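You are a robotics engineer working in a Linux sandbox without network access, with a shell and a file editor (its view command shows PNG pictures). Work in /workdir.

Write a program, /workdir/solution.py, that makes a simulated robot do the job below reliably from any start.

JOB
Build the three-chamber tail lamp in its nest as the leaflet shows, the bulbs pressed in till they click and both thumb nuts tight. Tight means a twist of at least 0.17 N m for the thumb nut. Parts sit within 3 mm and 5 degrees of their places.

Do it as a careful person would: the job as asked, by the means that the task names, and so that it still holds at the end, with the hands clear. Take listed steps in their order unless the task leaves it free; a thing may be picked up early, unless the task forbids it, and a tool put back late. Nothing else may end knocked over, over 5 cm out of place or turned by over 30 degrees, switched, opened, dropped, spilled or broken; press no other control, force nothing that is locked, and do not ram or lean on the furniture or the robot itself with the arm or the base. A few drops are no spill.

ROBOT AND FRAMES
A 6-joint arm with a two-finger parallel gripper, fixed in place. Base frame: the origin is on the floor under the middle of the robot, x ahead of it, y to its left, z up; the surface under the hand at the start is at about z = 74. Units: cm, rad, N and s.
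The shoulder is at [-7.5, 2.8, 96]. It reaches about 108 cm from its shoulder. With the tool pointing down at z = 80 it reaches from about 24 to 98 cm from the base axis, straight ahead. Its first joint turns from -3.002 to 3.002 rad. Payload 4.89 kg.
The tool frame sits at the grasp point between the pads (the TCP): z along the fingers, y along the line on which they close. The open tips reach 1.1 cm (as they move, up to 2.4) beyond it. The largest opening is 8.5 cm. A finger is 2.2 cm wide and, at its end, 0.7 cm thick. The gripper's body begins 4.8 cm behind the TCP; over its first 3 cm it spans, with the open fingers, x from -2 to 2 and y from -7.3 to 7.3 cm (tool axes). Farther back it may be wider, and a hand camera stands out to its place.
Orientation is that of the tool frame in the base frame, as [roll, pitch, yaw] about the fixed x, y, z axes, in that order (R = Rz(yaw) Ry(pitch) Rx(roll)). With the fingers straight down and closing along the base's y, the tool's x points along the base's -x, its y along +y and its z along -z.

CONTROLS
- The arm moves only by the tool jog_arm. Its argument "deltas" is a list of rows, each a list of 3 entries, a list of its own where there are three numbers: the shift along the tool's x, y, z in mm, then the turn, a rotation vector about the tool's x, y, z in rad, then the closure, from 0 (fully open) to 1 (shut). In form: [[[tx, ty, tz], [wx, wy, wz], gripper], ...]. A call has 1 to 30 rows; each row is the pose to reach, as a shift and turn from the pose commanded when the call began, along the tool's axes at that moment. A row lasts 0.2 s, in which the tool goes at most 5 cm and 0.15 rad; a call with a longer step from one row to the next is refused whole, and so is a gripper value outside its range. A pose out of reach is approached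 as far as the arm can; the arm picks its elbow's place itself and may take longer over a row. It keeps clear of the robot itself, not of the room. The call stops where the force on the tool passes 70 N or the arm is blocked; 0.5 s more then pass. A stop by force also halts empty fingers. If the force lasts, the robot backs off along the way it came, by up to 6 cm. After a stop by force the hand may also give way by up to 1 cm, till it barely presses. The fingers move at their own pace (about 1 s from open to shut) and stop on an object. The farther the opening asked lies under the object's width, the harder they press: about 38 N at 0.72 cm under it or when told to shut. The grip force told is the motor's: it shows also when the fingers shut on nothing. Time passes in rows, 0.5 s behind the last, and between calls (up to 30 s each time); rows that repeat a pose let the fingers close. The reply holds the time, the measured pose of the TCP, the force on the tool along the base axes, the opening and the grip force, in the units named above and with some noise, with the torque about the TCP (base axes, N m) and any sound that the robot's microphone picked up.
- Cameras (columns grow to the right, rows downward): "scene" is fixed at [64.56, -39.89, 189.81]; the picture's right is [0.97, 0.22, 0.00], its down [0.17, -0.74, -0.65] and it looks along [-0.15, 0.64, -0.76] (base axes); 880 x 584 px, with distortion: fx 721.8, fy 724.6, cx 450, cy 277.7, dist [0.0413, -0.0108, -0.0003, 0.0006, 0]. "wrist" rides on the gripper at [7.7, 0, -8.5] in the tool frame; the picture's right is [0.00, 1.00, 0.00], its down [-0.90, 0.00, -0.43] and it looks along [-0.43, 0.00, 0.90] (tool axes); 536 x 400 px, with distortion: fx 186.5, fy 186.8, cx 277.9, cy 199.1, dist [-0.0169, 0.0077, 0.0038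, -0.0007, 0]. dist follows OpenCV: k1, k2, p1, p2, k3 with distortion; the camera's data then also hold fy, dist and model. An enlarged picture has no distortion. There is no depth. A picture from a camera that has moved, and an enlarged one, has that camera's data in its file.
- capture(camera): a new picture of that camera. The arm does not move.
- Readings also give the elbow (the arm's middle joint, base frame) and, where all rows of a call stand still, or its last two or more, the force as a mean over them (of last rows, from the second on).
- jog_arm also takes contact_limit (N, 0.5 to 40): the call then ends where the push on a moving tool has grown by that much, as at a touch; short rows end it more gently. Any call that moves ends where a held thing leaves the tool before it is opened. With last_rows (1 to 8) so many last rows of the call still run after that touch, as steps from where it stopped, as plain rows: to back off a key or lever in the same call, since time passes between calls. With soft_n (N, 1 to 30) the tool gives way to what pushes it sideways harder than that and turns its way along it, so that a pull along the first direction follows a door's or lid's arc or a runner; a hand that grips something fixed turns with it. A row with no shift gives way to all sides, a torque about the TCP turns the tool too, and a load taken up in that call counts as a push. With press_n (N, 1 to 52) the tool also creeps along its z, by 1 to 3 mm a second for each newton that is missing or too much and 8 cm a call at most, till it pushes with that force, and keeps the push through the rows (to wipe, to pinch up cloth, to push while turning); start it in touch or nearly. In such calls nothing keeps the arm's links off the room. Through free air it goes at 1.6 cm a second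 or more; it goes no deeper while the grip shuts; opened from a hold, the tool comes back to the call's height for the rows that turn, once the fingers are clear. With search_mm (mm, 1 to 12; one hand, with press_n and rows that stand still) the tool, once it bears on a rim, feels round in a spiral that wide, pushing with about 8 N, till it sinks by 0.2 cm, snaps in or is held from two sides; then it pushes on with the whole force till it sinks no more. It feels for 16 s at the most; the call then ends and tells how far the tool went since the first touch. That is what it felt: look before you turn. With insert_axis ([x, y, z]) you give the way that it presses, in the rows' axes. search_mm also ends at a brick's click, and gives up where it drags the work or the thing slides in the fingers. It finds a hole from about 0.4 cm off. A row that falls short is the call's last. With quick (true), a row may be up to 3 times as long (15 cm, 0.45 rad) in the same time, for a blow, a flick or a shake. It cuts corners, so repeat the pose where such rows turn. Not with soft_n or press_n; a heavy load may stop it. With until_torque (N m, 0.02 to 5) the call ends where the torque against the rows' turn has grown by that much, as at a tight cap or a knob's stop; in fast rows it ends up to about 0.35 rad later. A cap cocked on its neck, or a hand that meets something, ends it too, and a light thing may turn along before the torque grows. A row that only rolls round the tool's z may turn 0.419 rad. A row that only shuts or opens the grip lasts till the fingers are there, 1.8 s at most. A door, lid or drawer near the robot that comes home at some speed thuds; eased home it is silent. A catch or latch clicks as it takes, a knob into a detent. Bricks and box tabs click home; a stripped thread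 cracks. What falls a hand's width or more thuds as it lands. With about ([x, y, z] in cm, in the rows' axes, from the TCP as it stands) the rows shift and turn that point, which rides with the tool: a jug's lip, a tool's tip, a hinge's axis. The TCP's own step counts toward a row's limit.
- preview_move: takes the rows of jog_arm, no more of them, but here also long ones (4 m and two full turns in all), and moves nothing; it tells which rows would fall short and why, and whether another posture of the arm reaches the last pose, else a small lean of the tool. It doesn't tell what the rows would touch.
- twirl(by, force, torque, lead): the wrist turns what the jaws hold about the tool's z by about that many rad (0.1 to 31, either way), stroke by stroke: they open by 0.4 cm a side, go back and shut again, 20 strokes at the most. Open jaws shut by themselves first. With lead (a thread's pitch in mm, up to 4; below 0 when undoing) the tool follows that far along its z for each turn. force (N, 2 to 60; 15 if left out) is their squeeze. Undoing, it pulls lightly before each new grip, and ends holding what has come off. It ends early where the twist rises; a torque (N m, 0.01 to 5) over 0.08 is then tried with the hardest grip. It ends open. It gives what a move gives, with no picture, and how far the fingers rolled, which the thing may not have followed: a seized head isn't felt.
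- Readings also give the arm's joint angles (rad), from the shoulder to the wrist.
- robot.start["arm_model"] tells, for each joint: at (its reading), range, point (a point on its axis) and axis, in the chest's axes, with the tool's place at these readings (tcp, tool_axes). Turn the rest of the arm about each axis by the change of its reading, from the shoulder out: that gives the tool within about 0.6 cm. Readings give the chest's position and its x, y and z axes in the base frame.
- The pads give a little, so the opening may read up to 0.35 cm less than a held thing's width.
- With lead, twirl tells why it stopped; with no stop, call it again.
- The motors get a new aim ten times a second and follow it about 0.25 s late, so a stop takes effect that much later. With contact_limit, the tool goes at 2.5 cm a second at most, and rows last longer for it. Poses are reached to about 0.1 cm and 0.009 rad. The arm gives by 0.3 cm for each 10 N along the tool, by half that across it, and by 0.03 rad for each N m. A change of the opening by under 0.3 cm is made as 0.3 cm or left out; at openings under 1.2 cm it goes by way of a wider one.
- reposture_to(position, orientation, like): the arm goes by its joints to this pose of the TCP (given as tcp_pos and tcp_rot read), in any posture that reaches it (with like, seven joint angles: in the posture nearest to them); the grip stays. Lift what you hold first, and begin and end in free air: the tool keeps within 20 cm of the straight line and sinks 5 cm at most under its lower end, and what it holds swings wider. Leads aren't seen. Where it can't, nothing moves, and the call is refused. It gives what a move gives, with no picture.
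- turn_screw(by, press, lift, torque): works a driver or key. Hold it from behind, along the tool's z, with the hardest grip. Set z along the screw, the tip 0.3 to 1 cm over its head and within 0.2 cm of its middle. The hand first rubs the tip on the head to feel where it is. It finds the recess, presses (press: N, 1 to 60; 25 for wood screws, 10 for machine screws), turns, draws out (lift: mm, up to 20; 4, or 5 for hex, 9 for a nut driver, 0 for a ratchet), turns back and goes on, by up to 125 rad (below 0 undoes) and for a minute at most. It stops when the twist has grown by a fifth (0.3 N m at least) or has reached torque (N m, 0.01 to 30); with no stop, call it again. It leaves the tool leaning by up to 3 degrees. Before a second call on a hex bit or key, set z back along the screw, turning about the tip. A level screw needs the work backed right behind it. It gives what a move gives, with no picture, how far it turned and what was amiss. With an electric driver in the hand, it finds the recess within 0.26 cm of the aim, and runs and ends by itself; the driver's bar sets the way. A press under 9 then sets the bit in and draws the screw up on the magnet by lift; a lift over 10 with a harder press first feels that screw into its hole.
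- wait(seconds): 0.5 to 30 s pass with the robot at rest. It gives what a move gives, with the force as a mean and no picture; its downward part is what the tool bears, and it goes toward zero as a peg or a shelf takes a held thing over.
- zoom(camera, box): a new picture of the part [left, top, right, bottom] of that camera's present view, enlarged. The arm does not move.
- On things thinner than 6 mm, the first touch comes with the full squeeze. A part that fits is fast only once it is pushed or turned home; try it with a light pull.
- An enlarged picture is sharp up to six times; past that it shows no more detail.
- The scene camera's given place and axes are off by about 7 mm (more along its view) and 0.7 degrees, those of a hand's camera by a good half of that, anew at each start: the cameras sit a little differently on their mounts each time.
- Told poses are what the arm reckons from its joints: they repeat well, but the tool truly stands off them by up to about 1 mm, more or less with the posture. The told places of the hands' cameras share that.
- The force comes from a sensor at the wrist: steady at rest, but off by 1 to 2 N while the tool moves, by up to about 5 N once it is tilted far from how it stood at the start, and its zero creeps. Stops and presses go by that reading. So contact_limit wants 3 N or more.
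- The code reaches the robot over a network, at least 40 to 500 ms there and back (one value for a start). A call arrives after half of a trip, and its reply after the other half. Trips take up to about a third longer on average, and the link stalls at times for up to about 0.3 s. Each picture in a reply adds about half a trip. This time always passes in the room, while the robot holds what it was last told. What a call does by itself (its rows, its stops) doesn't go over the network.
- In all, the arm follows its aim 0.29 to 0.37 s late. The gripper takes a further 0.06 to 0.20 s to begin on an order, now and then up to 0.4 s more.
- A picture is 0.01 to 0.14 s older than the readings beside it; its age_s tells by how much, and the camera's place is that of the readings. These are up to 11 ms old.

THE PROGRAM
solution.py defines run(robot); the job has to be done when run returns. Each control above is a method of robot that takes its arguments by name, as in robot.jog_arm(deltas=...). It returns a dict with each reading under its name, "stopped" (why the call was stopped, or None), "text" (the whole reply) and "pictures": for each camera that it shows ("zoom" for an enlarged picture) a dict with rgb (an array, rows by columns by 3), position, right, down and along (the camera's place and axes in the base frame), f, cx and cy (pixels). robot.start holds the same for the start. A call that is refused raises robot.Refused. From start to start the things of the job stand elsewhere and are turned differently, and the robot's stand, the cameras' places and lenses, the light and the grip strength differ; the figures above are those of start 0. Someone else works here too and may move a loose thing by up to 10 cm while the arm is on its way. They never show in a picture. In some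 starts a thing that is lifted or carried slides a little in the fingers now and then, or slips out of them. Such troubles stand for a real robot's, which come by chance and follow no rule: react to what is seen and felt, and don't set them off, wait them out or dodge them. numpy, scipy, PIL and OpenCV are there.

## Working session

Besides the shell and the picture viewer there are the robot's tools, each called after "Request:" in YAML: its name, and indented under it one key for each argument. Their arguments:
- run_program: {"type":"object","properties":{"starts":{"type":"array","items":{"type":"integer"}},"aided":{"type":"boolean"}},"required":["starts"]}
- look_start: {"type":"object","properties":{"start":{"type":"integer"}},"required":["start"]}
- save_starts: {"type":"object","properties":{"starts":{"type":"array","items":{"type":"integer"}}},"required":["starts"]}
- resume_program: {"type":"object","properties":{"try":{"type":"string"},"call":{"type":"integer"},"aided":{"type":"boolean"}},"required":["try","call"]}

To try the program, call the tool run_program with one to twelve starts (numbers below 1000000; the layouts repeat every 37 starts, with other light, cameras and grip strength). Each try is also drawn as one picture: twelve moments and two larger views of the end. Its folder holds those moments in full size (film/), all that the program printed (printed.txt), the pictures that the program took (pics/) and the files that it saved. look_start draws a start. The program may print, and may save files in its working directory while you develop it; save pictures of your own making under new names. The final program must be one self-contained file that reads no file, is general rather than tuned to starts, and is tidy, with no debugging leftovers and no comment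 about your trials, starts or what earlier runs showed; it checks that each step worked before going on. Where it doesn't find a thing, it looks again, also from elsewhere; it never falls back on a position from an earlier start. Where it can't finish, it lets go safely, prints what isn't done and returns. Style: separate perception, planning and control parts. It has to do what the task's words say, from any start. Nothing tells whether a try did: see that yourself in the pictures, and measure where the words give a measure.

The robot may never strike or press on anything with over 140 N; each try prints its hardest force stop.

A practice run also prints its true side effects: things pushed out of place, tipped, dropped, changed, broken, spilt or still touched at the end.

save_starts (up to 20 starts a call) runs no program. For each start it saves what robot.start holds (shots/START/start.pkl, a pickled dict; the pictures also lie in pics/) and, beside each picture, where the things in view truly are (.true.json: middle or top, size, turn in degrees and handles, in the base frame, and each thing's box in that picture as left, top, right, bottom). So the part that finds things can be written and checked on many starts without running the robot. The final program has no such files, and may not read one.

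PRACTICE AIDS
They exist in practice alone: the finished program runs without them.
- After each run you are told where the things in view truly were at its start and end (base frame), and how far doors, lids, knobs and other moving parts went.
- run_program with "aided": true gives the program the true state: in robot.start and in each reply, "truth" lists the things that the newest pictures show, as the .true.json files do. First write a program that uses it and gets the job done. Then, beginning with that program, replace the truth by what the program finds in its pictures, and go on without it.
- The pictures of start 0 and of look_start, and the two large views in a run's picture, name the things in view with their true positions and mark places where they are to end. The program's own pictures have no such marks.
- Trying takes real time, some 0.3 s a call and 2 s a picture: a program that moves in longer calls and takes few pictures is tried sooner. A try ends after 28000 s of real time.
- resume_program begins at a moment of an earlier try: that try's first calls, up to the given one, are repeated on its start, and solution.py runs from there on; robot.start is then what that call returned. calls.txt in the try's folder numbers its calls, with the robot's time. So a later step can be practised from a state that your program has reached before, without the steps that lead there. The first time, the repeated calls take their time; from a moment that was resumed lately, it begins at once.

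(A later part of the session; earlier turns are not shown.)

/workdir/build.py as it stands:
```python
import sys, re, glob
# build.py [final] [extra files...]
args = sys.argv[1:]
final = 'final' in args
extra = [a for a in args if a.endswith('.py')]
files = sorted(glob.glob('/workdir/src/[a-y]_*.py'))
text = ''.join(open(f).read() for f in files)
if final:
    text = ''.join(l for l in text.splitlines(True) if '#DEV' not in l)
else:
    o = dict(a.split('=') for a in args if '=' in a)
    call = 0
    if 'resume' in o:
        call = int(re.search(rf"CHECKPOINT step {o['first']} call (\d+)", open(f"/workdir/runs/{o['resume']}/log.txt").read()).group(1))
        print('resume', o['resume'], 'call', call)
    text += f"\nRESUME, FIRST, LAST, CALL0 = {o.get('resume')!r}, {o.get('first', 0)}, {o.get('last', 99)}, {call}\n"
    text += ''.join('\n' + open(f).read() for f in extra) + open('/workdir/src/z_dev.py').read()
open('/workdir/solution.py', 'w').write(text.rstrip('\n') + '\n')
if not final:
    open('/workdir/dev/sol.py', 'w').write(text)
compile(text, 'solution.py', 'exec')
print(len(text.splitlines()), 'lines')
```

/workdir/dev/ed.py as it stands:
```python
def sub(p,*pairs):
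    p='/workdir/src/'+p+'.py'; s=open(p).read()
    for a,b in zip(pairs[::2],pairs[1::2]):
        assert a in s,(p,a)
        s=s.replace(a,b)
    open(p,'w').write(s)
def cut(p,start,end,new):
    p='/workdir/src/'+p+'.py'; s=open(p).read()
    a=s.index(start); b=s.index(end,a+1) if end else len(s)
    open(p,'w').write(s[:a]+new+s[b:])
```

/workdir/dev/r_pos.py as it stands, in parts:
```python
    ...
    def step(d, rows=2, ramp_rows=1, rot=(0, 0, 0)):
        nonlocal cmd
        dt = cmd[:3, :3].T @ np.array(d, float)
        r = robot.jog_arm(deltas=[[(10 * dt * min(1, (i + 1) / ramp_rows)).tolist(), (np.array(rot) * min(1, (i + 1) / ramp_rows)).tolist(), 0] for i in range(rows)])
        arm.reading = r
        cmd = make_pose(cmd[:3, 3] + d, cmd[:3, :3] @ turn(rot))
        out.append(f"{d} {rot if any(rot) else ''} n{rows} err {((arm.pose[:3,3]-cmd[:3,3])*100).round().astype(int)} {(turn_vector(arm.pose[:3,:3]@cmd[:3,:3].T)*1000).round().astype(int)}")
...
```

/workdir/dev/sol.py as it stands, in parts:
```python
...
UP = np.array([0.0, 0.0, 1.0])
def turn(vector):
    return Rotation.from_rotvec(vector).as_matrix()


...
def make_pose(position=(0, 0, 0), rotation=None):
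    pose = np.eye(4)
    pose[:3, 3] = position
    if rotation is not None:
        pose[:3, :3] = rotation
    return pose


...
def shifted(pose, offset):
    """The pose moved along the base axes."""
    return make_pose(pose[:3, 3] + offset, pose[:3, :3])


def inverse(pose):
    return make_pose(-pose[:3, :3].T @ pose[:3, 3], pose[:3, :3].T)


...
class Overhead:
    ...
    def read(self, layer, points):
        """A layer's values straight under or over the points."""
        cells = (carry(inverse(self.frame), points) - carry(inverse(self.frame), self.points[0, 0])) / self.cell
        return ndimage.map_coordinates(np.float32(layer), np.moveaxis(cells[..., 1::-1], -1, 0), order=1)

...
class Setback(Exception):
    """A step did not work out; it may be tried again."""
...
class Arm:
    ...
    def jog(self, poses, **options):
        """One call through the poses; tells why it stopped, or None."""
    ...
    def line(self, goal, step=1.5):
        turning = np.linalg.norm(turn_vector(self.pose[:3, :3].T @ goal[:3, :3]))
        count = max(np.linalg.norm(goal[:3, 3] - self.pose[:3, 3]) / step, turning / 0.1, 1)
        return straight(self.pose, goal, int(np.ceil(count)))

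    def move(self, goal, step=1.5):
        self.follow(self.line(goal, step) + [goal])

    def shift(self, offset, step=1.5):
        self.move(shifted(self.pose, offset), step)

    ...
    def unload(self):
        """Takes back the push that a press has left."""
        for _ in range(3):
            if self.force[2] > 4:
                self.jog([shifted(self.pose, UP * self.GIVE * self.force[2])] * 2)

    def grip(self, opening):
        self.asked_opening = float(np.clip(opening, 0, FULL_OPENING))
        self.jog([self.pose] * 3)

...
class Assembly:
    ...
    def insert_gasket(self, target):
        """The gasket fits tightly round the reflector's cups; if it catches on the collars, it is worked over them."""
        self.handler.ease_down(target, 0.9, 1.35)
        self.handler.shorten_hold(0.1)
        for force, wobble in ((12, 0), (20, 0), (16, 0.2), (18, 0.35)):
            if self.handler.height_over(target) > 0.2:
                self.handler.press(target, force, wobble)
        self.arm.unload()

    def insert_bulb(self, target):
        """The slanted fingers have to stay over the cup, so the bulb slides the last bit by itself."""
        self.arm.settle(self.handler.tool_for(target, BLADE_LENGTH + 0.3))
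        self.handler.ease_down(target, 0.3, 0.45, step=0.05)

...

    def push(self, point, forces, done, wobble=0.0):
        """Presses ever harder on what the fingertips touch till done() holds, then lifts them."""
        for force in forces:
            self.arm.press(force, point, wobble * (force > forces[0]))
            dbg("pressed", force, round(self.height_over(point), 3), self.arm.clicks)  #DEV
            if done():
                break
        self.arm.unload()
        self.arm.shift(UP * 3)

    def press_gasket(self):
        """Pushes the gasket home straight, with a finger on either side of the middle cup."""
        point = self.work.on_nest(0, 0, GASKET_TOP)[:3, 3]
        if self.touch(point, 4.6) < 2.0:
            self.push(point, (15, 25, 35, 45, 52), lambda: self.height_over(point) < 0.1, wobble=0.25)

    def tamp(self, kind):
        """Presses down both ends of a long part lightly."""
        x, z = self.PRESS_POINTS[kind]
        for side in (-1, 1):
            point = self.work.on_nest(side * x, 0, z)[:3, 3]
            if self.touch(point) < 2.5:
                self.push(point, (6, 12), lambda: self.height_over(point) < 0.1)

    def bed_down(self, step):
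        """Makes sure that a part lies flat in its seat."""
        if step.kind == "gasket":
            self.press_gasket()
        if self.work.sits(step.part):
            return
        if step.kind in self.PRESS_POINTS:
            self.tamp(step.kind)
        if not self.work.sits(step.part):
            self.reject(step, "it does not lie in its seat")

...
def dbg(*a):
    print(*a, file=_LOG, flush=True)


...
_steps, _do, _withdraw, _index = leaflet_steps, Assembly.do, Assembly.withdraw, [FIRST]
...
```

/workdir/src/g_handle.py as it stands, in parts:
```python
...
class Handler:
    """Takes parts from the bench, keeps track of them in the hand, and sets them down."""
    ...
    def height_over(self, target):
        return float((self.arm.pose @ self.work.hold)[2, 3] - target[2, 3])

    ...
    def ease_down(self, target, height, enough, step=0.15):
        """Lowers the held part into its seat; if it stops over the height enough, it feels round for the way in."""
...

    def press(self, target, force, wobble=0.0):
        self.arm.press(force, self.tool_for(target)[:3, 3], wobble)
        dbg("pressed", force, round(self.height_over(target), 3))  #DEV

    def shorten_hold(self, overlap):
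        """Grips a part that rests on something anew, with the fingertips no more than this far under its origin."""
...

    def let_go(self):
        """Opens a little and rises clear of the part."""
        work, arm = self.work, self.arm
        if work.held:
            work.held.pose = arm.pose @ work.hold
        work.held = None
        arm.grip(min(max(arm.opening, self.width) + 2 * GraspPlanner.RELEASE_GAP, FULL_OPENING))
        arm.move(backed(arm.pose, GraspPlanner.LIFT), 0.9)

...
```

Request:
run_program:
  starts: [28,26,63,22,24,29,21,4]
  aided: true

```text
start 28: the program ran to its end; ended at 433 s after 234 calls; force stops 0; side effects: none; picture: runs/037_start28/film.png
truly, at the start (base frame, cm): triple reflector middle [47.8, 63.7, 74.8], turned -158.0 degrees; lamp gasket middle [36.0, 67.8, 75.6], turned 47.0 degrees; lamp bezel middle [80.5, 29.1, 75.8], turned 48.0 degrees; orange lens middle [96.6, 25.8, 75.8], turned 135.0 degrees; red lens middle [61.9, 25.9, 75.8], turned -60.0 degrees; white lens middle [58.3, 39.4, 75.8], turned 88.0 degrees; orange wedge bulb middle [43.8, 55.4, 75.0], turned 109.0 degrees; clear wedge bulb middle [38.3, 88.2, 75.0], turned -32.0 degrees; clear wedge bulb middle [25.5, 78.2, 75.0], turned 79.0 degrees; thumb nut middle [103.6, 35.0, 74.8], turned -67.0 degrees; thumb nut middle [87.9, 22.7, 74.8], turned -84.0 degrees; lamp housing middle [62.9, 48.8, 77.5], turned -45.0 degrees; yellow parts rest middle [36.0, 67.8, 74.7], turned -43.0 degrees
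truly, at the end (base frame, cm): triple reflector middle [62.9, 48.7, 77.7], turned 135.0 degrees; lamp gasket middle [62.9, 48.7, 77.4], turned -45.0 degrees; lamp bezel middle [80.5, 29.1, 75.8], turned 48.0 degrees; orange lens middle [96.6, 25.8, 75.8], turned 135.0 degrees; red lens middle [61.9, 25.9, 75.8], turned -60.0 degrees; white lens middle [58.3, 39.4, 75.8], turned 88.0 degrees; orange wedge bulb middle [58.7, 53.0, 78.7], turned -45.0 degrees; clear wedge bulb middle [62.9, 48.8, 78.7], turned 135.0 degrees; clear wedge bulb middle [67.1, 44.5, 78.7], turned -45.0 degrees; thumb nut middle [103.6, 35.0, 74.8], turned -67.0 degrees; thumb nut middle [87.9, 22.7, 74.8], turned -84.0 degrees; lamp housing middle [62.9, 48.8, 77.5], turned -45.0 degrees; blue parts rest middle [80.5, 29.1, 74.7], turned -42.0 degrees; leaflet middle [87.1, 59.3, 87.3], turned -42.0 degrees
The lamp is built: 3 clicks were heard, and both nuts hold 0.25 N m.

start 26: the program ran to its end; ended at 529 s after 273 calls; force stops 0; side effects: none; picture: runs/037_start26/film.png
truly, at the start (base frame, cm): triple reflector middle [58.3, 63.6, 74.8], turned -47.0 degrees; lamp gasket middle [31.1, 76.2, 75.6], turned 49.0 degrees; lamp bezel middle [77.4, 40.6, 75.8], turned 26.0 degrees; orange lens middle [56.8, 29.3, 75.8], turned -170.0 degrees; red lens middle [70.1, 50.5, 75.8], turned -160.0 degrees; white lens middle [73.5, 14.7, 75.8], turned 39.0 degrees; orange wedge bulb middle [34.5, 67.7, 75.0], turned 0.0 degrees; clear wedge bulb middle [49.7, 73.7, 75.0], turned -69.0 degrees; clear wedge bulb middle [12.7, 84.6, 75.0], turned 104.0 degrees; thumb nut middle [85.9, 17.4, 74.8], turned 86.0 degrees; thumb nut middle [86.3, 32.6, 74.8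], turned -109.0 degrees
truly, at the end (base frame, cm): triple reflector middle [52.3, 52.3, 77.7], turned -45.0 degrees; lamp gasket middle [52.2, 52.3, 77.4], turned -45.0 degrees; lamp bezel middle [77.4, 40.6, 75.8], turned 26.0 degrees; orange lens middle [56.8, 29.3, 75.8], turned -170.0 degrees; red lens middle [70.1, 50.5, 75.8], turned -160.0 degrees; white lens middle [73.5, 14.7, 75.8], turned 39.0 degrees; orange wedge bulb middle [48.1, 56.6, 78.7], turned -44.0 degrees; clear wedge bulb middle [52.3, 52.4, 78.7], turned -45.0 degrees; clear wedge bulb middle [56.5, 48.1, 78.7], turned -45.0 degrees; thumb nut middle [85.9, 17.4, 74.8], turned 86.0 degrees; thumb nut middle [86.3, 32.6, 74.8], turned -109.0 degrees; lamp housing middle [52.3, 52.4, 77.5], turned -45.0 degrees; blue parts rest middle [77.4, 40.6, 74.7], turned -64.0 degrees; leaflet middle [68.7, 79.2, 87.3], turned -45.0 degrees
reflector at +0 cm: it is no longer where it was seen
The lamp is built: 3 clicks were heard, and both nuts hold 0.25 N m.

start 63: the program ran to its end; ended at 619 s after 315 calls; force stops 0; side effects: none; picture: runs/037_start63/film.png
truly, at the start (base frame, cm): triple reflector middle [58.3, 63.6, 74.8], turned -47.0 degrees; lamp gasket middle [31.1, 76.2, 75.6], turned 49.0 degrees; lamp bezel middle [77.4, 40.6, 75.8], turned 26.0 degrees; orange lens middle [56.9, 29.3, 75.8], turned -170.0 degrees; red lens middle [70.1, 50.4, 75.8], turned -160.0 degrees; white lens middle [73.5, 14.7, 75.8], turned 39.0 degrees; orange wedge bulb middle [34.5, 67.7, 75.0], turned 0.0 degrees; clear wedge bulb middle [49.7, 73.7, 75.0], turned -69.0 degrees; clear wedge bulb middle [12.7, 84.6, 75.0], turned 104.0 degrees; thumb nut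 middle [85.9, 17.4, 74.8], turned 86.0 degrees; thumb nut middle [86.3, 32.6, 74.8], turned -109.0 degrees; lamp housing middle [52.3, 52.3, 77.5], turned -45.0 degrees
truly, at the end (base frame, cm): triple reflector middle [52.2, 52.2, 77.7], turned -45.0 degrees; lamp gasket middle [52.3, 52.3, 77.4], turned -45.0 degrees; lamp bezel middle [77.4, 40.6, 75.8], turned 26.0 degrees; orange lens middle [56.9, 29.3, 75.8], turned -170.0 degrees; red lens middle [70.1, 50.4, 75.8], turned -160.0 degrees; white lens middle [73.5, 14.7, 75.8], turned 39.0 degrees; orange wedge bulb middle [48.1, 56.5, 78.7], turned -45.0 degrees; clear wedge bulb middle [52.3, 52.3, 78.7], turned 135.0 degrees; clear wedge bulb middle [56.6, 48.0, 78.7], turned -45.0 degrees; thumb nut middle [85.9, 17.4, 74.8], turned 86.0 degrees; thumb nut middle [86.3, 32.6, 74.8], turned -109.0 degrees; lamp housing middle [52.3, 52.3, 77.5], turned -45.0 degrees; blue parts rest middle [77.4, 40.6, 74.7], turned -64.0 degrees; leaflet middle [68.8, 79.2, 87.3], turned -45.0 degrees
gasket at +0 cm: it does not lie in its seat
The lamp is built: 3 clicks were heard, and both nuts hold 0.25 N m.

start 22: the program ran to its end; ended at 526 s after 285 calls; force stops 0; side effects: none; picture: runs/037_start22/film.png
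truly, at the start (base frame, cm): triple reflector middle [46.9, 38.8, 74.8], turned 2.0 degrees; lamp gasket middle [32.4, 65.3, 75.6], turned 62.0 degrees; lamp bezel middle [75.2, 29.3, 75.8], turned 61.0 degrees; orange lens middle [82.9, 16.6, 75.8], turned -179.0 degrees; red lens middle [68.9, 46.9, 75.8], turned 70.0 degrees; white lens middle [71.5, 5.8, 75.8], turned 33.0 degrees; orange wedge bulb middle [56.1, 70.0, 75.0], turned -17.0 degrees; clear wedge bulb middle [15.0, 73.4, 75.0], turned -117.0 degrees; clear wedge bulb middle [36.5, 88.7, 75.0], turned -16.0 degrees; thumb nut middle [96.3, 37.3, 74.8], turned 79.0 degrees; thumb nut middle [65.8, 13.6, 74.8], turned 41.0 degrees
truly, at the end (base frame, cm): triple reflector middle [55.8, 48.8, 77.7], turned -45.0 degrees; lamp gasket middle [55.8, 48.8, 77.4], turned -45.0 degrees; lamp bezel middle [75.2, 29.3, 75.8], turned 61.0 degrees; orange lens middle [82.9, 16.6, 75.8], turned -179.0 degrees; red lens middle [68.9, 46.9, 75.8], turned 70.0 degrees; white lens middle [71.5, 5.8, 75.8], turned 33.0 degrees; orange wedge bulb middle [51.5, 53.0, 78.7], turned 135.0 degrees; clear wedge bulb middle [60.0, 44.6, 78.7], turned 135.0 degrees; clear wedge bulb middle [55.8, 48.8, 78.7], turned 135.0 degrees; thumb nut middle [96.3, 37.3, 74.8], turned 79.0 degrees; thumb nut middle [65.8, 13.6, 74.8], turned 41.0 degrees; lamp housing middle [55.8, 48.8, 77.5], turned -45.0 degrees; blue parts rest middle [75.2, 29.3, 74.7], turned -29.0 degrees; leaflet middle [82.3, 66.6, 87.3], turned -52.0 degrees
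The lamp is built: 3 clicks were heard, and both nuts hold 0.25 N m.

start 24: the program ran to its end; ended at 436 s after 244 calls; force stops 0; side effects: none; picture: runs/037_start24/film.png
truly, at the start (base frame, cm): triple reflector middle [38.4, 67.3, 74.8], turned 40.0 degrees; lamp gasket middle [25.4, 71.9, 75.6], turned 39.0 degrees; lamp bezel middle [61.1, 25.7, 75.8], turned 42.0 degrees; orange lens middle [85.8, 35.1, 75.8], turned -175.0 degrees; red lens middle [84.8, 17.4, 75.8], turned -82.0 degrees; white lens middle [39.1, 32.9, 75.8], turned -70.0 degrees; orange wedge bulb middle [32.6, 58.1, 75.0], turned -175.0 degrees; clear wedge bulb middle [49.5, 69.2, 75.0], turned 168.0 degrees; clear wedge bulb middle [24.5, 51.1, 75.0], turned -97.0 degrees; thumb nut middle [71.6, 22.5, 74.8], turned 18.0 degrees; thumb nut middle [82.9, 9.4, 74.8], turned -166.0 degrees; lamp housing middle [48.8, 48.8, 77.5], turned -45.0 degrees; yellow parts rest middle [25.4, 71.9, 74.7], turned -51.0 degrees
truly, at the end (base frame, cm): triple reflector middle [48.7, 48.7, 77.7], turned -45.0 degrees; lamp gasket middle [48.8, 48.8, 77.4], turned -45.0 degrees; lamp bezel middle [61.1, 25.7, 75.8], turned 42.0 degrees; orange lens middle [85.8, 35.1, 75.8], turned -175.0 degrees; red lens middle [84.8, 17.4, 75.8], turned -82.0 degrees; white lens middle [39.1, 32.9, 75.8], turned -70.0 degrees; orange wedge bulb middle [44.5, 53.1, 78.7], turned -46.0 degrees; clear wedge bulb middle [48.7, 48.8, 78.7], turned 135.0 degrees; clear wedge bulb middle [53.0, 44.6, 78.7], turned -46.0 degrees; thumb nut middle [71.6, 22.5, 74.8], turned 18.0 degrees; thumb nut middle [82.9, 9.4, 74.8], turned -166.0 degrees; lamp housing middle [48.7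, 48.8, 77.5], turned -45.0 degrees; blue parts rest middle [61.1, 25.7, 74.7], turned -48.0 degrees; leaflet middle [71.0, 72.7, 87.3], turned -56.0 degrees
The lamp is built: 3 clicks were heard, and both nuts hold 0.25 N m.

start 29: the program ran to its end; ended at 437 s after 222 calls; force stops 0; side effects: none; picture: runs/037_start29/film.png
truly, at the start (base frame, cm): triple reflector middle [46.3, 60.5, 74.8], turned -123.0 degrees; lamp gasket middle [36.4, 67.5, 75.6], turned 45.0 degrees; lamp bezel middle [81.4, 27.7, 75.8], turned 49.0 degrees; orange lens middle [70.6, 48.1, 75.8], turned 170.0 degrees; red lens middle [52.4, 31.0, 75.8], turned -136.0 degrees; white lens middle [106.0, 34.1, 75.8], turned 103.0 degrees; orange wedge bulb middle [20.9, 70.3, 75.0], turned -94.0 degrees; clear wedge bulb middle [41.1, 85.2, 75.0], turned 172.0 degrees; clear wedge bulb middle [31.5, 84.8, 75.0], turned -86.0 degrees; thumb nut middle [65.3, 22.3, 74.8], turned 96.0 degrees; thumb nut middle [58.1, 20.4, 74.8], turned 64.0 degrees; yellow parts rest middle [36.4, 67.5, 74.7], turned -45.0 degrees; bulb rack middle [30.3, 76.8, 75.0], turned -73.0 degrees
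truly, at the end (base frame, cm): triple reflector middle [59.4, 45.3, 77.7], turned 135.0 degrees; lamp gasket middle [59.3, 45.3, 77.4], turned -45.0 degrees; lamp bezel middle [81.4, 27.7, 75.8], turned 49.0 degrees; orange lens middle [70.6, 48.1, 75.8], turned 170.0 degrees; red lens middle [52.4, 31.0, 75.8], turned -136.0 degrees; white lens middle [106.0, 34.1, 75.8], turned 103.0 degrees; orange wedge bulb middle [55.2, 49.5, 78.7], turned -45.0 degrees; clear wedge bulb middle [59.4, 45.3, 78.7], turned 135.0 degrees; clear wedge bulb middle [63.6, 41.1, 78.7], turned 135.0 degrees; thumb nut middle [65.3, 22.3, 74.8], turned 96.0 degrees; thumb nut middle [58.1, 20.4, 74.8], turned 64.0 degrees; lamp housing middle [59.4, 45.3, 77.5], turned -45.0 degrees; blue parts rest middle [81.4, 27.7, 74.7], turned -41.0 degrees; leaflet middle [71.0, 71.8, 87.3], turned -42.0 degrees
The lamp is built: 3 clicks were heard, and both nuts hold 0.25 N m.

start 21: the program ran to its end; ended at 480 s after 256 calls; force stops 0; side effects: none; picture: runs/037_start21/film.png
truly, at the start (base frame, cm): triple reflector middle [52.6, -0.5, 74.8], turned -119.0 degrees; lamp gasket middle [68.4, 32.4, 75.6], turned -6.0 degrees; lamp bezel middle [57.7, -22.0, 75.8], turned -10.0 degrees; orange lens middle [71.7, 1.0, 75.8], turned 60.0 degrees; red lens middle [66.5, -33.1, 75.8], turned -101.0 degrees; white lens middle [56.1, -34.9, 75.8], turned -152.0 degrees; orange wedge bulb middle [72.1, 19.4, 75.0], turned -83.0 degrees; clear wedge bulb middle [78.2, 22.1, 75.0], turned -69.0 degrees; clear wedge bulb middle [76.4, 48.1, 75.0], turned 48.0 degrees; thumb nut middle [63.2, -52.5, 74.8], turned 67.0 degrees; thumb nut middle [78.8, -48.1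, 74.8], turned -36.0 degrees; blue parts rest middle [57.7, -22.0, 74.7], turned -100.0 degrees
truly, at the end (base frame, cm): triple reflector middle [64.0, 0.0, 77.7], turned 90.0 degrees; lamp gasket middle [64.0, 0.0, 77.4], turned -90.0 degrees; lamp bezel middle [57.7, -22.0, 75.8], turned -10.0 degrees; orange lens middle [71.7, 1.0, 75.8], turned 60.0 degrees; red lens middle [66.5, -33.1, 75.8], turned -101.0 degrees; white lens middle [56.1, -34.9, 75.8], turned -152.0 degrees; orange wedge bulb middle [64.0, 6.0, 78.7], turned 90.0 degrees; clear wedge bulb middle [64.0, 0.0, 78.7], turned 91.0 degrees; clear wedge bulb middle [64.0, -6.0, 78.7], turned -90.0 degrees; thumb nut middle [63.2, -52.5, 74.8], turned 67.0 degrees; thumb nut middle [78.8, -48.1, 74.8], turned -36.0 degrees; lamp housing middle [64.0, 0.0, 77.5], turned -90.0 degrees; blue parts rest middle [57.7, -22.0, 74.7], turned -100.0 degrees; leaflet middle [94.0, -6.9, 87.3], turned -87.0 degrees
The lamp is built: 3 clicks were heard, and both nuts hold 0.25 N m.

start 4: the program ran to its end; ended at 573 s after 269 calls; force stops 0; side effects: none; picture: runs/037_start4/film.png
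truly, at the start (base frame, cm): triple reflector middle [45.8, 50.3, 74.8], turned 108.0 degrees; lamp gasket middle [27.1, 78.0, 75.6], turned 34.0 degrees; lamp bezel middle [70.0, 44.4, 75.8], turned 47.0 degrees; orange lens middle [62.0, 67.7, 75.8], turned 113.0 degrees; red lens middle [69.4, 23.3, 75.8], turned 124.0 degrees; white lens middle [76.4, 33.3, 75.8], turned -4.0 degrees; orange wedge bulb middle [43.5, 93.6, 75.0], turned 64.0 degrees; clear wedge bulb middle [34.2, 65.3, 75.0], turned 17.0 degrees; clear wedge bulb middle [37.2, 74.1, 75.0], turned 112.0 degrees; thumb nut middle [86.2, 46.0, 74.8], turned 64.0 degrees; thumb nut middle [82.7, 39.8, 74.8], turned -77.0 degrees; yellow parts rest middle [27.1, 78.0, 74.7], turned -56.0 degrees; lamp housing middle [52.3, 59.4, 77.5], turned -45.0 degrees; bulb rack middle [25.1, 90.9, 75.0], turned -45.0 degrees
truly, at the end (base frame, cm): triple reflector middle [52.4, 59.5, 77.7], turned -45.0 degrees; lamp gasket middle [52.4, 59.5, 77.4], turned -45.0 degrees; lamp bezel middle [70.0, 44.4, 75.8], turned 47.0 degrees; orange lens middle [62.0, 67.7, 75.8], turned 113.0 degrees; red lens middle [69.4, 23.3, 75.8], turned 124.0 degrees; white lens middle [76.4, 33.3, 75.8], turned -4.0 degrees; orange wedge bulb middle [48.1, 63.7, 78.7], turned -44.0 degrees; clear wedge bulb middle [56.6, 55.2, 78.7], turned 135.0 degrees; clear wedge bulb middle [52.4, 59.4, 78.7], turned -44.0 degrees; thumb nut middle [86.2, 46.0, 74.8], turned 64.0 degrees; thumb nut middle [82.7, 39.8, 74.8], turned -77.0 degrees; lamp housing middle [52.4, 59.4, 77.5], turned -45.0 degrees; blue parts rest middle [70.0, 44.4, 74.7], turned -43.0 degrees; leaflet middle [79.8, 71.0, 87.3], turned -46.0 degrees
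orange bulb at -6 cm: it does not go into its seat
gasket at +0 cm: the move was stopped: stopped in row 3: the held thing left the tool; the commanded pose is now the measured one
The lamp is built: 3 clicks were heard, and both nuts hold 0.25 N m.
```

```bash
cd /workdir && for s in 28 26 63 22 24 29 21 4; do echo "== $s"; sed -n '/CHECKPOINT step 4/,$p' runs/037_start$s/log.txt | grep "^lowered\|^touch\|^pressed\|^sits\|SETBACK\|^stray\|^lies\|TRUTH lamp gasket\|^searched\|^pick" | sed 's/   TRUTH lamp gasket/T/; s/ force.*//; s/yaw \S* //' | cut -c1-90 | tr '\n' '|' | fold -w 230; echo; done; sed -n '/CHECKPOINT step 2/,/CHECKPOINT step 3/p' runs/037_start28/log.txt | grep "^pick\|^park\|^in hand\|^located" | cut -c1-150
```

```text
== 28
pick gasket [35.977 67.775 76.654] z[-0.  0. -1.] h-132.69 open 7.0 final True cost 0.0|T [36.0, 67.7, 80.1] tilt 0|T [62.9, 48.6, 81.8] tilt 1|T [63.0, 48.8, 81.4] tilt 1|T [63.0, 48.8, 78.6] tilt 1|lowered to 1.222|touch at 1.21
9|T [63.0, 48.8, 78.1] tilt 0|pressed 15 0.729 3|T [63.0, 48.8, 77.4] tilt 0|pressed 25 0.029 3|sits gasket [ 0.049 -0.017 -0.036] z[0.001 0.011 1.   ] h-0.06 0.78 0.1|
== 26
pick gasket [31.167 76.294 76.71 ] z[ 0.001  0.001 -1.   ] h-131.53 open 7.0 final True co|T [31.1, 76.2, 80.1] tilt 0|T [52.3, 52.5, 81.7] tilt 0|T [52.2, 52.4, 81.4] tilt 0|T [52.2, 52.4, 78.6] tilt 0|lowered to 1.262|touch at 1
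.209|T [52.2, 52.4, 78.3] tilt 0|pressed 15 0.909 3|T [52.3, 52.4, 77.4] tilt 0|pressed 25 -0.051 3|sits gasket [-0.054 -0.022 -0.035] z[-0.     0.005  1.   ] h-0.13 0.8 0.08|
== 63
pick gasket [31.21  76.204 76.606] z[ 0.     0.001 -1.   ] h-131.55 open 7.0 final True co|T [31.1, 76.2, 80.0] tilt 0|T [52.4, 52.4, 81.9] tilt 1|T [52.4, 52.4, 81.4] tilt 0|T [52.4, 52.4, 78.6] tilt 1|lowered to 1.195|touch at 1
.259|pressed 15 1.049 3|T [52.5, 52.4, 78.1] tilt 0|pressed 25 0.749 3|pressed 35 0.749 3|pressed 45 0.729 3|pressed 52 0.709 3|sits gasket [ 0.049 -0.051  0.555] z[-0.005 -0.004  1.   ] h0.05 0.76 0.63|stray gasket [52.487 52.179
 77.948] z[-0.057 -0.053  0.997] h134.91 0.83|stray gasket [52.452 52.179 77.814] z[-0.007  0.     1.   ] h134.93 0.81|sits gasket [ 0.055 -0.071  0.586] z[-0.005 -0.004  1.   ] h0.07 0.76 0.66|stray gasket [52.655 52.477 75.643] 
z[0.241 0.246 0.939] h-45.09 0.39|stray gasket [52.655 52.477 75.643] z[0.241 0.246 0.939] h-45.09 0.0|SETBACK gasket at +0 cm it does not lie in its seat|stray gasket [52.485 52.166 77.936] z[-0.056 -0.055  0.997] h-45.09 0.83|st
ray gasket [52.464 52.186 77.883] z[-0.044 -0.038  0.998] h-45.07 0.81|lies over its seat [ 0.077 -0.048  0.653] z[-0.004 -0.058  0.998] h0.06|touch at 0.659|T [52.4, 52.3, 77.8] tilt 0|pressed 15 0.399 3|T [52.5, 52.4, 77.4] tilt
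 0|pressed 25 -0.001 3|sits gasket [ 0.021 -0.004 -0.   ] z[0.    0.008 1.   ] h-0.06 0.79 0.04|
== 22
pick gasket [32.424 65.401 76.706] z[ 0. -0. -1.] h-117.87 open 7.0 final True cost 0.0|T [32.4, 65.3, 80.1] tilt 0|T [55.8, 48.9, 81.8] tilt 0|T [55.9, 48.8, 81.4] tilt 0|T [55.8, 48.9, 78.6] tilt 0|lowered to 1.246|touch at 1.28
7|T [55.8, 48.9, 78.0] tilt 0|pressed 15 0.597 3|T [55.9, 48.9, 77.4] tilt 0|pressed 25 0.027 3|sits gasket [-0.03   0.021  0.007] z[0.    0.007 1.   ] h0.11 0.81 0.06|
== 24
pick gasket [25.303 71.943 76.588] z[ 0.001  0.001 -1.   ] h-140.49 open 7.0 final True co|T [25.3, 71.9, 80.1] tilt 0|T [48.6, 48.7, 81.7] tilt 0|T [48.7, 48.8, 81.4] tilt 0|T [48.7, 48.7, 78.5] tilt 0|lowered to 1.128|touch at 1
.128|T [48.8, 48.8, 77.4] tilt 0|pressed 15 0.038 3|sits gasket [ 0.031  0.01  -0.026] z[0.    0.009 1.   ] h-0.13 0.81 0.07|
== 29
pick gasket [36.361 67.588 76.63 ] z[ 0.001  0.001 -1.   ] h-135.00 open 7.0 final True co|T [36.4, 67.5, 80.0] tilt 0|T [59.3, 45.1, 81.8] tilt 0|T [59.4, 45.3, 81.3] tilt 0|T [59.4, 45.3, 78.5] tilt 0|lowered to 1.12|touch at 1.
103|T [59.4, 45.2, 78.0] tilt 0|pressed 15 0.663 3|T [59.3, 45.3, 77.4] tilt 0|pressed 25 -0.007 3|sits gasket [-0.107 -0.021 -0.023] z[0.004 0.013 1.   ] h-0.01 0.77 0.15|
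== 21
pick gasket [68.459 32.485 76.673] z[-0.  0. -1.] h174.03 open 7.0 final True cost 0.0|T [68.4, 32.5, 80.1] tilt 0|T [64.0, 0.0, 81.7] tilt 0|T [63.9, 0.1, 81.3] tilt 0|T [64.0, 0.1, 78.5] tilt 0|lowered to 1.151|touch at 1.129|T 
[64.1, 0.0, 78.1] tilt 0|pressed 15 0.669 3|T [64.1, 0.1, 77.4] tilt 0|pressed 25 -0.021 3|sits gasket [-0.011  0.057 -0.034] z[-0.    0.02  1.  ] h-0.08 0.82 0.12|
== 4
pick gasket [27.13  78.116 76.621] z[ 0.001  0.001 -1.   ] h-146.55 open 7.0 final True co|T [27.1, 78.0, 80.1] tilt 0|T [52.3, 59.5, 81.4] tilt 0|T [52.4, 59.5, 78.6] tilt 0|lowered to 1.216|touch at 1.249|T [52.5, 59.5, 78.1] ti
lt 0|pressed 15 0.689 3|T [52.4, 59.5, 77.4] tilt 0|pressed 25 -0.021 3|SETBACK gasket at +0 cm the move was stopped: stopped in row 3: the held thing left the to|touch at 0.069|pressed 15 -0.001 3|sits gasket [-0.099  0.111 -0.04
7] z[-0.001  0.005  1.   ] h0.11 0.72 0.18|
located clear bulb [38.608 88.585 74.997] z[ 0.646  0.76  -0.077] h149.80 0.94
pick clear bulb [38.914 88.945 76.677] z[ 0.168  0.197 -0.966] h-130.36 open 3.2 final False cost 3.56179938779915
in hand clear bulb 0.95
park [22.872 62.486 75.03 ] z[ 0.499 -0.865 -0.05 ] h36.64
in hand clear bulb 0.94
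located clear bulb [22.893 62.488 75.01 ] z[ 0.499 -0.864 -0.065] h38.96 0.94
pick clear bulb [23.746 61.011 76.643] z[-0.354  0.612 -0.707] h120.02 open 3.2 final True cost 0.30001818981481754
in hand clear bulb 0.87
in hand clear bulb 0.82
```

```bash
cd /workdir && python3 - <<'E'
exec(open('dev/ed.py').read())
import re
s=open('src/g_handle.py').read()
a=s.index('    def press(self, target, force, wobble=0.0):'); b=s.index('    def let_go(self):')
open('src/g_handle.py','w').write(s[:a]+s[b:])
sub('h_build',
'''        """The gasket fits tightly round the reflector's cups; if it catches on the collars, it is worked over them."""
        self.handler.ease_down(target, 0.9, 1.35)
        self.handler.shorten_hold(0.1)
        for force, wobble in ((12, 0), (20, 0), (16, 0.2), (18, 0.35)):
            if self.handler.height_over(target) > 0.2:
                self.handler.press(target, force, wobble)
        self.arm.unload()
''','''        """The gasket fits tightly round the reflector's cups, so it is only set on their rims here."""
        self.handler.ease_down(target, 0.9, 1.4)
''',
'''    def push(self, point, forces, done, wobble=0.0):
        """Presses ever harder on what the fingertips touch till done() holds, then lifts them."""
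        for force in forces:
            self.arm.press(force, point, wobble * (force > forces[0]))
''','''    def push(self, point, forces, done, wobbles=()):
        """Presses on what the fingertips touch with one force after the other till done() holds, then lifts them."""
        for force, wobble in itertools.zip_longest(forces, wobbles, fillvalue=0):
            self.arm.press(force, point, wobble)
''',
'''        self.arm.unload()
        self.arm.shift(UP * 3)

    def press_gasket(self):
        """Pushes the gasket home straight, with a finger on either side of the middle cup."""
''','''        self.arm.lift_off(3)

    def press_gasket(self):
        """Works the gasket over the cups and the collars, with a finger on either side of the middle cup."""
''',
'''            self.push(point, (15, 25, 35, 45, 52), lambda: self.height_over(point) < 0.1, wobble=0.25)
''','''            self.push(point, (15, 25, 16, 25, 40, 52), lambda: self.height_over(point) < 0.1,
                      wobbles=(0, 0.25, 0.35, 0.35, 0.25))
''',
'''        if step.kind in self.PRESS_POINTS:
            self.tamp(step.kind)
''','''        if step.kind == "gasket":
            self.press_gasket()
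        elif step.kind in self.PRESS_POINTS:
            self.tamp(step.kind)
''')
sub('e_ctl',
'''    def grip(self, opening):''','''    def lift_off(self, height):
        """Rises from a press. The robot may halt once as the fingers part from the work."""
        self.unload()
        goal = shifted(self.pose, UP * height)
        if self.jog(self.line(goal) + [goal]):
            self.move(goal)

    def grip(self, opening):''')
E
cat > dev/x_seat.py <<'E'
_hover = Handler.hover
_dropped = set()


def _hover_drop(self, targets):
    work, arm = self.work, self.arm
    thing = work.held
    key = _index[0]
    target = _hover(self, targets)
    if len(targets) == 1 or key in _dropped or key not in (0, 4, 8):
        return target
    _dropped.add(key)
    dice = np.random.default_rng(int(abs(arm.pose[0, 3]) * 100) + key)
    part = arm.pose @ work.hold
    offset = np.r_[dice.normal(size=2) * 0.2, 0.3]
    arm.move(make_pose(part[:3, 3] + offset, turn(work.nest.pose[:3, :3] @ (dice.normal(size=3) * (0.1, 0.02, 0.015))) @ part[:3, :3]) @ inverse(work.hold))
    dbg("DROP", thing.name, offset)
    arm.grip(min(arm.opening + 2.0, 8.5))
    raise Setback("dropped on purpose")


Handler.hover = _hover_drop
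E
python3 build.py last=8 dev/x_seat.py; grep -n "handler.press\|shorten" src/*.py
```

```text
2600 lines
```

Request:
run_program:
  starts: [26,24,29,58,59,60,62,64]
  aided: true

```text
start 26: the program ran to its end; ended at 944 s after 493 calls; force stops 0; side effects: none; picture: runs/038_start26/film.png
truly, at the start (base frame, cm): triple reflector middle [58.3, 63.6, 74.8], turned -47.0 degrees; lamp gasket middle [31.1, 76.2, 75.6], turned 49.0 degrees; lamp bezel middle [77.4, 40.6, 75.8], turned 26.0 degrees; orange lens middle [56.8, 29.3, 75.8], turned -170.0 degrees; red lens middle [70.1, 50.5, 75.8], turned -160.0 degrees; white lens middle [73.5, 14.7, 75.8], turned 39.0 degrees; orange wedge bulb middle [34.5, 67.7, 75.0], turned 0.0 degrees; clear wedge bulb middle [49.7, 73.7, 75.0], turned -69.0 degrees; clear wedge bulb middle [12.7, 84.6, 75.0], turned 104.0 degrees; thumb nut middle [85.9, 17.4, 74.8], turned 86.0 degrees; thumb nut middle [86.3, 32.6, 74.8], turned -109.0 degrees
truly, at the end (base frame, cm): lamp gasket middle [52.3, 52.4, 77.4], turned -45.0 degrees; lamp bezel middle [52.3, 52.5, 78.3], turned -45.0 degrees; orange lens middle [47.9, 56.7, 79.4], turned -140.0 degrees; red lens middle [52.1, 52.5, 79.4], turned 164.0 degrees; white lens middle [56.4, 48.2, 79.4], turned 30.0 degrees; thumb nut middle [85.9, 17.4, 74.8], turned 86.0 degrees; thumb nut middle [86.3, 32.6, 74.8], turned -109.0 degrees; lamp housing middle [52.3, 52.4, 77.5], turned -45.0 degrees; blue parts rest middle [77.4, 40.6, 74.7], turned -64.0 degrees; leaflet middle [68.7, 79.2, 87.3], turned -45.0 degrees
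reflector at +0 cm: dropped on purpose
gasket at +0 cm: dropped on purpose
bezel at +0 cm: dropped on purpose
The lamp is built: 3 clicks were heard, and both nuts hold 0.25 N m.

start 24: the program ran to its end; ended at 761 s after 427 calls; force stops 0; side effects: none; picture: runs/038_start24/film.png
truly, at the start (base frame, cm): triple reflector middle [38.4, 67.3, 74.8], turned 40.0 degrees; lamp gasket middle [25.4, 71.9, 75.6], turned 39.0 degrees; lamp bezel middle [61.1, 25.7, 75.8], turned 42.0 degrees; orange lens middle [85.8, 35.1, 75.8], turned -175.0 degrees; red lens middle [84.8, 17.4, 75.8], turned -82.0 degrees; white lens middle [39.1, 32.9, 75.8], turned -70.0 degrees; orange wedge bulb middle [32.6, 58.1, 75.0], turned -175.0 degrees; clear wedge bulb middle [49.5, 69.2, 75.0], turned 168.0 degrees; clear wedge bulb middle [24.5, 51.1, 75.0], turned -97.0 degrees; thumb nut middle [71.6, 22.5, 74.8], turned 18.0 degrees; thumb nut middle [82.9, 9.4, 74.8], turned -166.0 degrees; lamp housing middle [48.8, 48.8, 77.5], turned -45.0 degrees; yellow parts rest middle [25.4, 71.9, 74.7], turned -51.0 degrees
truly, at the end (base frame, cm): lamp gasket middle [48.7, 48.8, 77.4], turned -45.0 degrees; lamp bezel middle [48.9, 48.7, 78.3], turned -45.0 degrees; orange lens middle [44.6, 53.0, 79.4], turned -144.0 degrees; red lens middle [48.8, 48.7, 79.4], turned -90.0 degrees; white lens middle [53.0, 44.5, 79.4], turned -108.0 degrees; thumb nut middle [71.6, 22.5, 74.8], turned 18.0 degrees; thumb nut middle [82.9, 9.4, 74.8], turned -166.0 degrees; lamp housing middle [48.8, 48.8, 77.5], turned -45.0 degrees; blue parts rest middle [61.1, 25.7, 74.7], turned -48.0 degrees; leaflet middle [71.0, 72.7, 87.3], turned -56.0 degrees
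reflector at +0 cm: dropped on purpose
gasket at +0 cm: dropped on purpose
orange lens at -6 cm: it is no longer where it was seen
bezel at +0 cm: dropped on purpose
The lamp is built: 3 clicks were heard, and both nuts hold 0.25 N m.

start 29: the program ran to its end; ended at 732 s after 406 calls; force stops 0; side effects: none; picture: runs/038_start29/film.png
truly, at the start (base frame, cm): triple reflector middle [46.3, 60.5, 74.8], turned -123.0 degrees; lamp gasket middle [36.4, 67.5, 75.6], turned 45.0 degrees; lamp bezel middle [81.4, 27.7, 75.8], turned 49.0 degrees; orange lens middle [70.6, 48.1, 75.8], turned 170.0 degrees; red lens middle [52.4, 31.0, 75.8], turned -136.0 degrees; white lens middle [106.0, 34.1, 75.8], turned 103.0 degrees; orange wedge bulb middle [20.9, 70.3, 75.0], turned -94.0 degrees; clear wedge bulb middle [41.1, 85.2, 75.0], turned 172.0 degrees; clear wedge bulb middle [31.5, 84.8, 75.0], turned -86.0 degrees; thumb nut middle [65.3, 22.3, 74.8], turned 96.0 degrees; thumb nut middle [58.1, 20.4, 74.8], turned 64.0 degrees; yellow parts rest middle [36.4, 67.5, 74.7], turned -45.0 degrees; bulb rack middle [30.3, 76.8, 75.0], turned -73.0 degrees
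truly, at the end (base frame, cm): lamp gasket middle [59.3, 45.2, 77.4], turned -45.0 degrees; lamp bezel middle [59.4, 45.3, 78.3], turned -45.0 degrees; orange lens middle [55.0, 49.5, 79.4], turned -174.0 degrees; red lens middle [59.3, 45.3, 79.4], turned -149.0 degrees; white lens middle [63.6, 41.1, 79.4], turned 143.0 degrees; thumb nut middle [65.3, 22.3, 74.8], turned 96.0 degrees; thumb nut middle [58.1, 20.4, 74.8], turned 64.0 degrees; lamp housing middle [59.3, 45.3, 77.5], turned -45.0 degrees; blue parts rest middle [81.4, 27.7, 74.7], turned -41.0 degrees; leaflet middle [71.0, 71.8, 87.3], turned -42.0 degrees
reflector at +0 cm: dropped on purpose
gasket at +0 cm: dropped on purpose
bezel at +0 cm: dropped on purpose
The lamp is built: 3 clicks were heard, and both nuts hold 0.25 N m.

start 58: the program ran to its end; ended at 1166 s after 542 calls; force stops 0; side effects: none; picture: runs/038_start58/film.png
truly, at the start (base frame, cm): triple reflector middle [52.6, -0.5, 74.8], turned -119.0 degrees; lamp gasket middle [68.4, 32.4, 75.6], turned -6.0 degrees; lamp bezel middle [57.7, -22.0, 75.8], turned -10.0 degrees; orange lens middle [71.7, 1.0, 75.8], turned 60.0 degrees; red lens middle [66.5, -33.1, 75.8], turned -101.0 degrees; white lens middle [56.1, -34.9, 75.8], turned -152.0 degrees; orange wedge bulb middle [72.1, 19.4, 75.0], turned -83.0 degrees; clear wedge bulb middle [78.2, 22.1, 75.0], turned -69.0 degrees; clear wedge bulb middle [76.4, 48.1, 75.0], turned 48.0 degrees; thumb nut middle [63.2, -52.5, 74.8], turned 67.0 degrees; thumb nut middle [78.8, -48.1, 74.8], turned -36.0 degrees; yellow parts rest middle [68.4, 32.4, 74.7], turned -96.0 degrees; bulb rack middle [67.0, 41.5, 75.0], turned -90.0 degrees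; lamp housing middle [64.0, 0.0, 77.5], turned -90.0 degrees
truly, at the end (base frame, cm): lamp gasket middle [63.9, 0.0, 77.4], turned -90.0 degrees; lamp bezel middle [63.9, -0.1, 78.3], turned -90.0 degrees; orange lens middle [63.9, 5.9, 79.4], turned 59.0 degrees; red lens middle [63.9, -0.1, 79.4], turned -100.0 degrees; white lens middle [63.9, -6.1, 79.4], turned -148.0 degrees; thumb nut middle [63.2, -52.5, 74.8], turned 67.0 degrees; thumb nut middle [78.8, -48.1, 74.8], turned -36.0 degrees; lamp housing middle [64.0, 0.0, 77.5], turned -90.0 degrees; blue parts rest middle [57.7, -22.0, 74.7], turned -100.0 degrees; leaflet middle [94.0, -6.9, 87.3], turned -87.0 degrees
reflector at +0 cm: dropped on purpose
gasket at +0 cm: dropped on purpose
gasket at +0 cm: it does not lie in its seat
bezel at +0 cm: dropped on purpose
The lamp is built: 3 clicks were heard, and both nuts hold 0.25 N m.

start 59: the program ran to its end; ended at 795 s after 438 calls; force stops 0; side effects: none; picture: runs/038_start59/film.png
truly, at the start (base frame, cm): triple reflector middle [46.9, 38.8, 74.8], turned 2.0 degrees; lamp gasket middle [32.4, 65.3, 75.6], turned 62.0 degrees; lamp bezel middle [75.2, 29.3, 75.8], turned 60.0 degrees; orange lens middle [82.9, 16.5, 75.8], turned -179.0 degrees; red lens middle [68.9, 46.9, 75.8], turned 70.0 degrees; white lens middle [71.5, 5.7, 75.8], turned 33.0 degrees; orange wedge bulb middle [56.1, 70.0, 75.0], turned -17.0 degrees; clear wedge bulb middle [15.0, 73.4, 75.0], turned -117.0 degrees; clear wedge bulb middle [36.5, 88.7, 75.0], turned -16.0 degrees; thumb nut middle [96.3, 37.3, 74.8], turned 79.0 degrees; thumb nut middle [65.8, 13.6, 74.8], turned 41.0 degrees; bulb rack middle [18.7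, 71.9, 75.0], turned -44.0 degrees; yellow parts rest middle [32.4, 65.3, 74.7], turned -28.0 degrees
truly, at the end (base frame, cm): lamp gasket middle [55.9, 48.8, 77.4], turned -45.0 degrees; lamp bezel middle [55.9, 48.8, 78.3], turned -45.0 degrees; orange lens middle [51.6, 53.0, 79.4], turned -146.0 degrees; red lens middle [55.9, 48.8, 79.4], turned 22.0 degrees; white lens middle [60.1, 44.6, 79.4], turned 33.0 degrees; thumb nut middle [96.3, 37.3, 74.8], turned 79.0 degrees; thumb nut middle [65.8, 13.6, 74.8], turned 41.0 degrees; lamp housing middle [55.9, 48.8, 77.5], turned -45.0 degrees; blue parts rest middle [75.2, 29.3, 74.7], turned -30.0 degrees; leaflet middle [82.4, 66.6, 87.3], turned -52.0 degrees
reflector at +0 cm: dropped on purpose
gasket at +0 cm: dropped on purpose
bezel at +0 cm: dropped on purpose
The lamp is built: 3 clicks were heard, and both nuts hold 0.25 N m.

start 60: the program ran to its end; ended at 720 s after 406 calls; force stops 0; side effects: none; picture: runs/038_start60/film.png
truly, at the start (base frame, cm): triple reflector middle [45.2, 66.3, 74.8], turned 53.0 degrees; lamp gasket middle [33.9, 73.7, 75.6], turned 46.0 degrees; lamp bezel middle [73.2, 31.9, 75.8], turned 48.0 degrees; orange lens middle [62.7, 63.8, 75.8], turned 44.0 degrees; red lens middle [95.2, 16.1, 75.8], turned 179.0 degrees; white lens middle [80.5, 15.1, 75.8], turned -42.0 degrees; orange wedge bulb middle [36.6, 58.9, 75.0], turned 173.0 degrees; clear wedge bulb middle [29.2, 90.7, 75.0], turned -150.0 degrees; clear wedge bulb middle [48.2, 86.7, 75.0], turned -16.0 degrees; thumb nut middle [84.4, 27.5, 74.8], turned 91.0 degrees; thumb nut middle [68.3, 58.6, 74.8], turned 92.0 degrees; lamp housing middle [59.4, 52.3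, 77.5], turned -45.0 degrees; yellow parts rest middle [33.9, 73.7, 74.7], turned -44.0 degrees
truly, at the end (base frame, cm): lamp gasket middle [59.5, 52.4, 77.4], turned -45.0 degrees; lamp bezel middle [59.4, 52.3, 78.3], turned -45.0 degrees; orange lens middle [55.2, 56.6, 79.4], turned 46.0 degrees; red lens middle [59.4, 52.3, 79.4], turned 161.0 degrees; white lens middle [63.7, 48.1, 79.4], turned -48.0 degrees; thumb nut middle [84.4, 27.5, 74.8], turned 91.0 degrees; thumb nut middle [68.3, 58.6, 74.8], turned 92.0 degrees; lamp housing middle [59.4, 52.4, 77.5], turned -45.0 degrees; blue parts rest middle [73.2, 31.9, 74.7], turned -42.0 degrees; leaflet middle [81.1, 75.2, 87.3], turned -44.0 degrees
reflector at +0 cm: dropped on purpose
gasket at +0 cm: dropped on purpose
bezel at +0 cm: dropped on purpose
The lamp is built: 3 clicks were heard, and both nuts hold 0.25 N m.

start 62: the program ran to its end; ended at 884 s after 414 calls; force stops 0; side effects: none; picture: runs/038_start62/film.png
truly, at the start (base frame, cm): triple reflector middle [39.5, 48.6, 74.8], turned -38.0 degrees; lamp gasket middle [23.1, 76.7, 75.6], turned 44.0 degrees; lamp bezel middle [61.9, 35.0, 75.8], turned 56.0 degrees; orange lens middle [64.4, 59.4, 75.8], turned 85.0 degrees; red lens middle [52.6, 42.7, 75.8], turned -138.0 degrees; white lens middle [73.2, 16.9, 75.8], turned 152.0 degrees; orange wedge bulb middle [15.0, 94.8, 75.0], turned 128.0 degrees; clear wedge bulb middle [44.5, 78.3, 75.0], turned -79.0 degrees; clear wedge bulb middle [30.2, 67.8, 75.0], turned 150.0 degrees; thumb nut middle [88.7, 22.1, 74.8], turned 73.0 degrees; thumb nut middle [73.8, 33.3, 74.8], turned 113.0 degrees; yellow parts rest middle [23.1,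 76.7, 74.7], turned -46.0 degrees
truly, at the end (base frame, cm): lamp gasket middle [52.3, 59.5, 77.4], turned -45.0 degrees; lamp bezel middle [52.4, 59.4, 78.3], turned -45.0 degrees; orange lens middle [48.1, 63.7, 79.4], turned 99.0 degrees; red lens middle [52.4, 59.4, 79.4], turned -168.0 degrees; white lens middle [56.6, 55.2, 79.4], turned 153.0 degrees; thumb nut middle [88.7, 22.1, 74.8], turned 73.0 degrees; thumb nut middle [73.8, 33.3, 74.8], turned 113.0 degrees; lamp housing middle [52.3, 59.4, 77.5], turned -45.0 degrees; blue parts rest middle [61.9, 35.0, 74.7], turned -34.0 degrees; leaflet middle [75.4, 76.0, 87.3], turned -45.0 degrees
reflector at +0 cm: dropped on purpose
gasket at +0 cm: dropped on purpose
bezel at +0 cm: dropped on purpose
The lamp is built: 3 clicks were heard, and both nuts hold 0.25 N m.

start 64: the program ran to its end; ended at 1159 s after 594 calls; force stops 0; side effects: none; picture: runs/038_start64/film.png
truly, at the start (base frame, cm): triple reflector middle [45.9, 57.9, 74.8], turned -46.0 degrees; lamp gasket middle [29.1, 67.8, 75.6], turned 26.0 degrees; lamp bezel middle [57.1, 24.6, 75.8], turned 62.0 degrees; orange lens middle [39.4, 31.9, 75.8], turned 85.0 degrees; red lens middle [89.3, 26.3, 75.8], turned 65.0 degrees; white lens middle [70.1, 18.4, 75.8], turned -48.0 degrees; orange wedge bulb middle [30.2, 62.6, 75.0], turned -141.0 degrees; clear wedge bulb middle [28.3, 85.5, 75.0], turned 8.0 degrees; clear wedge bulb middle [17.8, 74.7, 75.0], turned 151.0 degrees; thumb nut middle [62.6, 14.7, 74.8], turned 152.0 degrees; thumb nut middle [82.4, 28.1, 74.8], turned -126.0 degrees; blue parts rest middle [57.1, 24.6, 74.7], turned -28.0 degrees
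truly, at the end (base frame, cm): lamp gasket middle [45.3, 45.3, 77.4], turned -45.0 degrees; lamp bezel middle [45.3, 45.2, 78.3], turned -45.0 degrees; orange lens middle [41.0, 49.5, 79.4], turned 90.0 degrees; red lens middle [45.2, 45.3, 79.4], turned 63.0 degrees; white lens middle [49.5, 41.0, 79.4], turned -52.0 degrees; thumb nut middle [62.6, 14.7, 74.8], turned 152.0 degrees; thumb nut middle [82.4, 28.1, 74.8], turned -126.0 degrees; lamp housing middle [45.2, 45.3, 77.5], turned -45.0 degrees; blue parts rest middle [57.1, 24.6, 74.7], turned -28.0 degrees; leaflet middle [70.9, 62.7, 87.3], turned -53.0 degrees
reflector at +0 cm: dropped on purpose
clear bulb at +0 cm: it does not go into its seat
clear bulb at +0 cm: it does not go into its seat
gasket at +0 cm: dropped on purpose
bezel at +0 cm: dropped on purpose
The lamp is built: 3 clicks were heard, and both nuts hold 0.25 N m.
```

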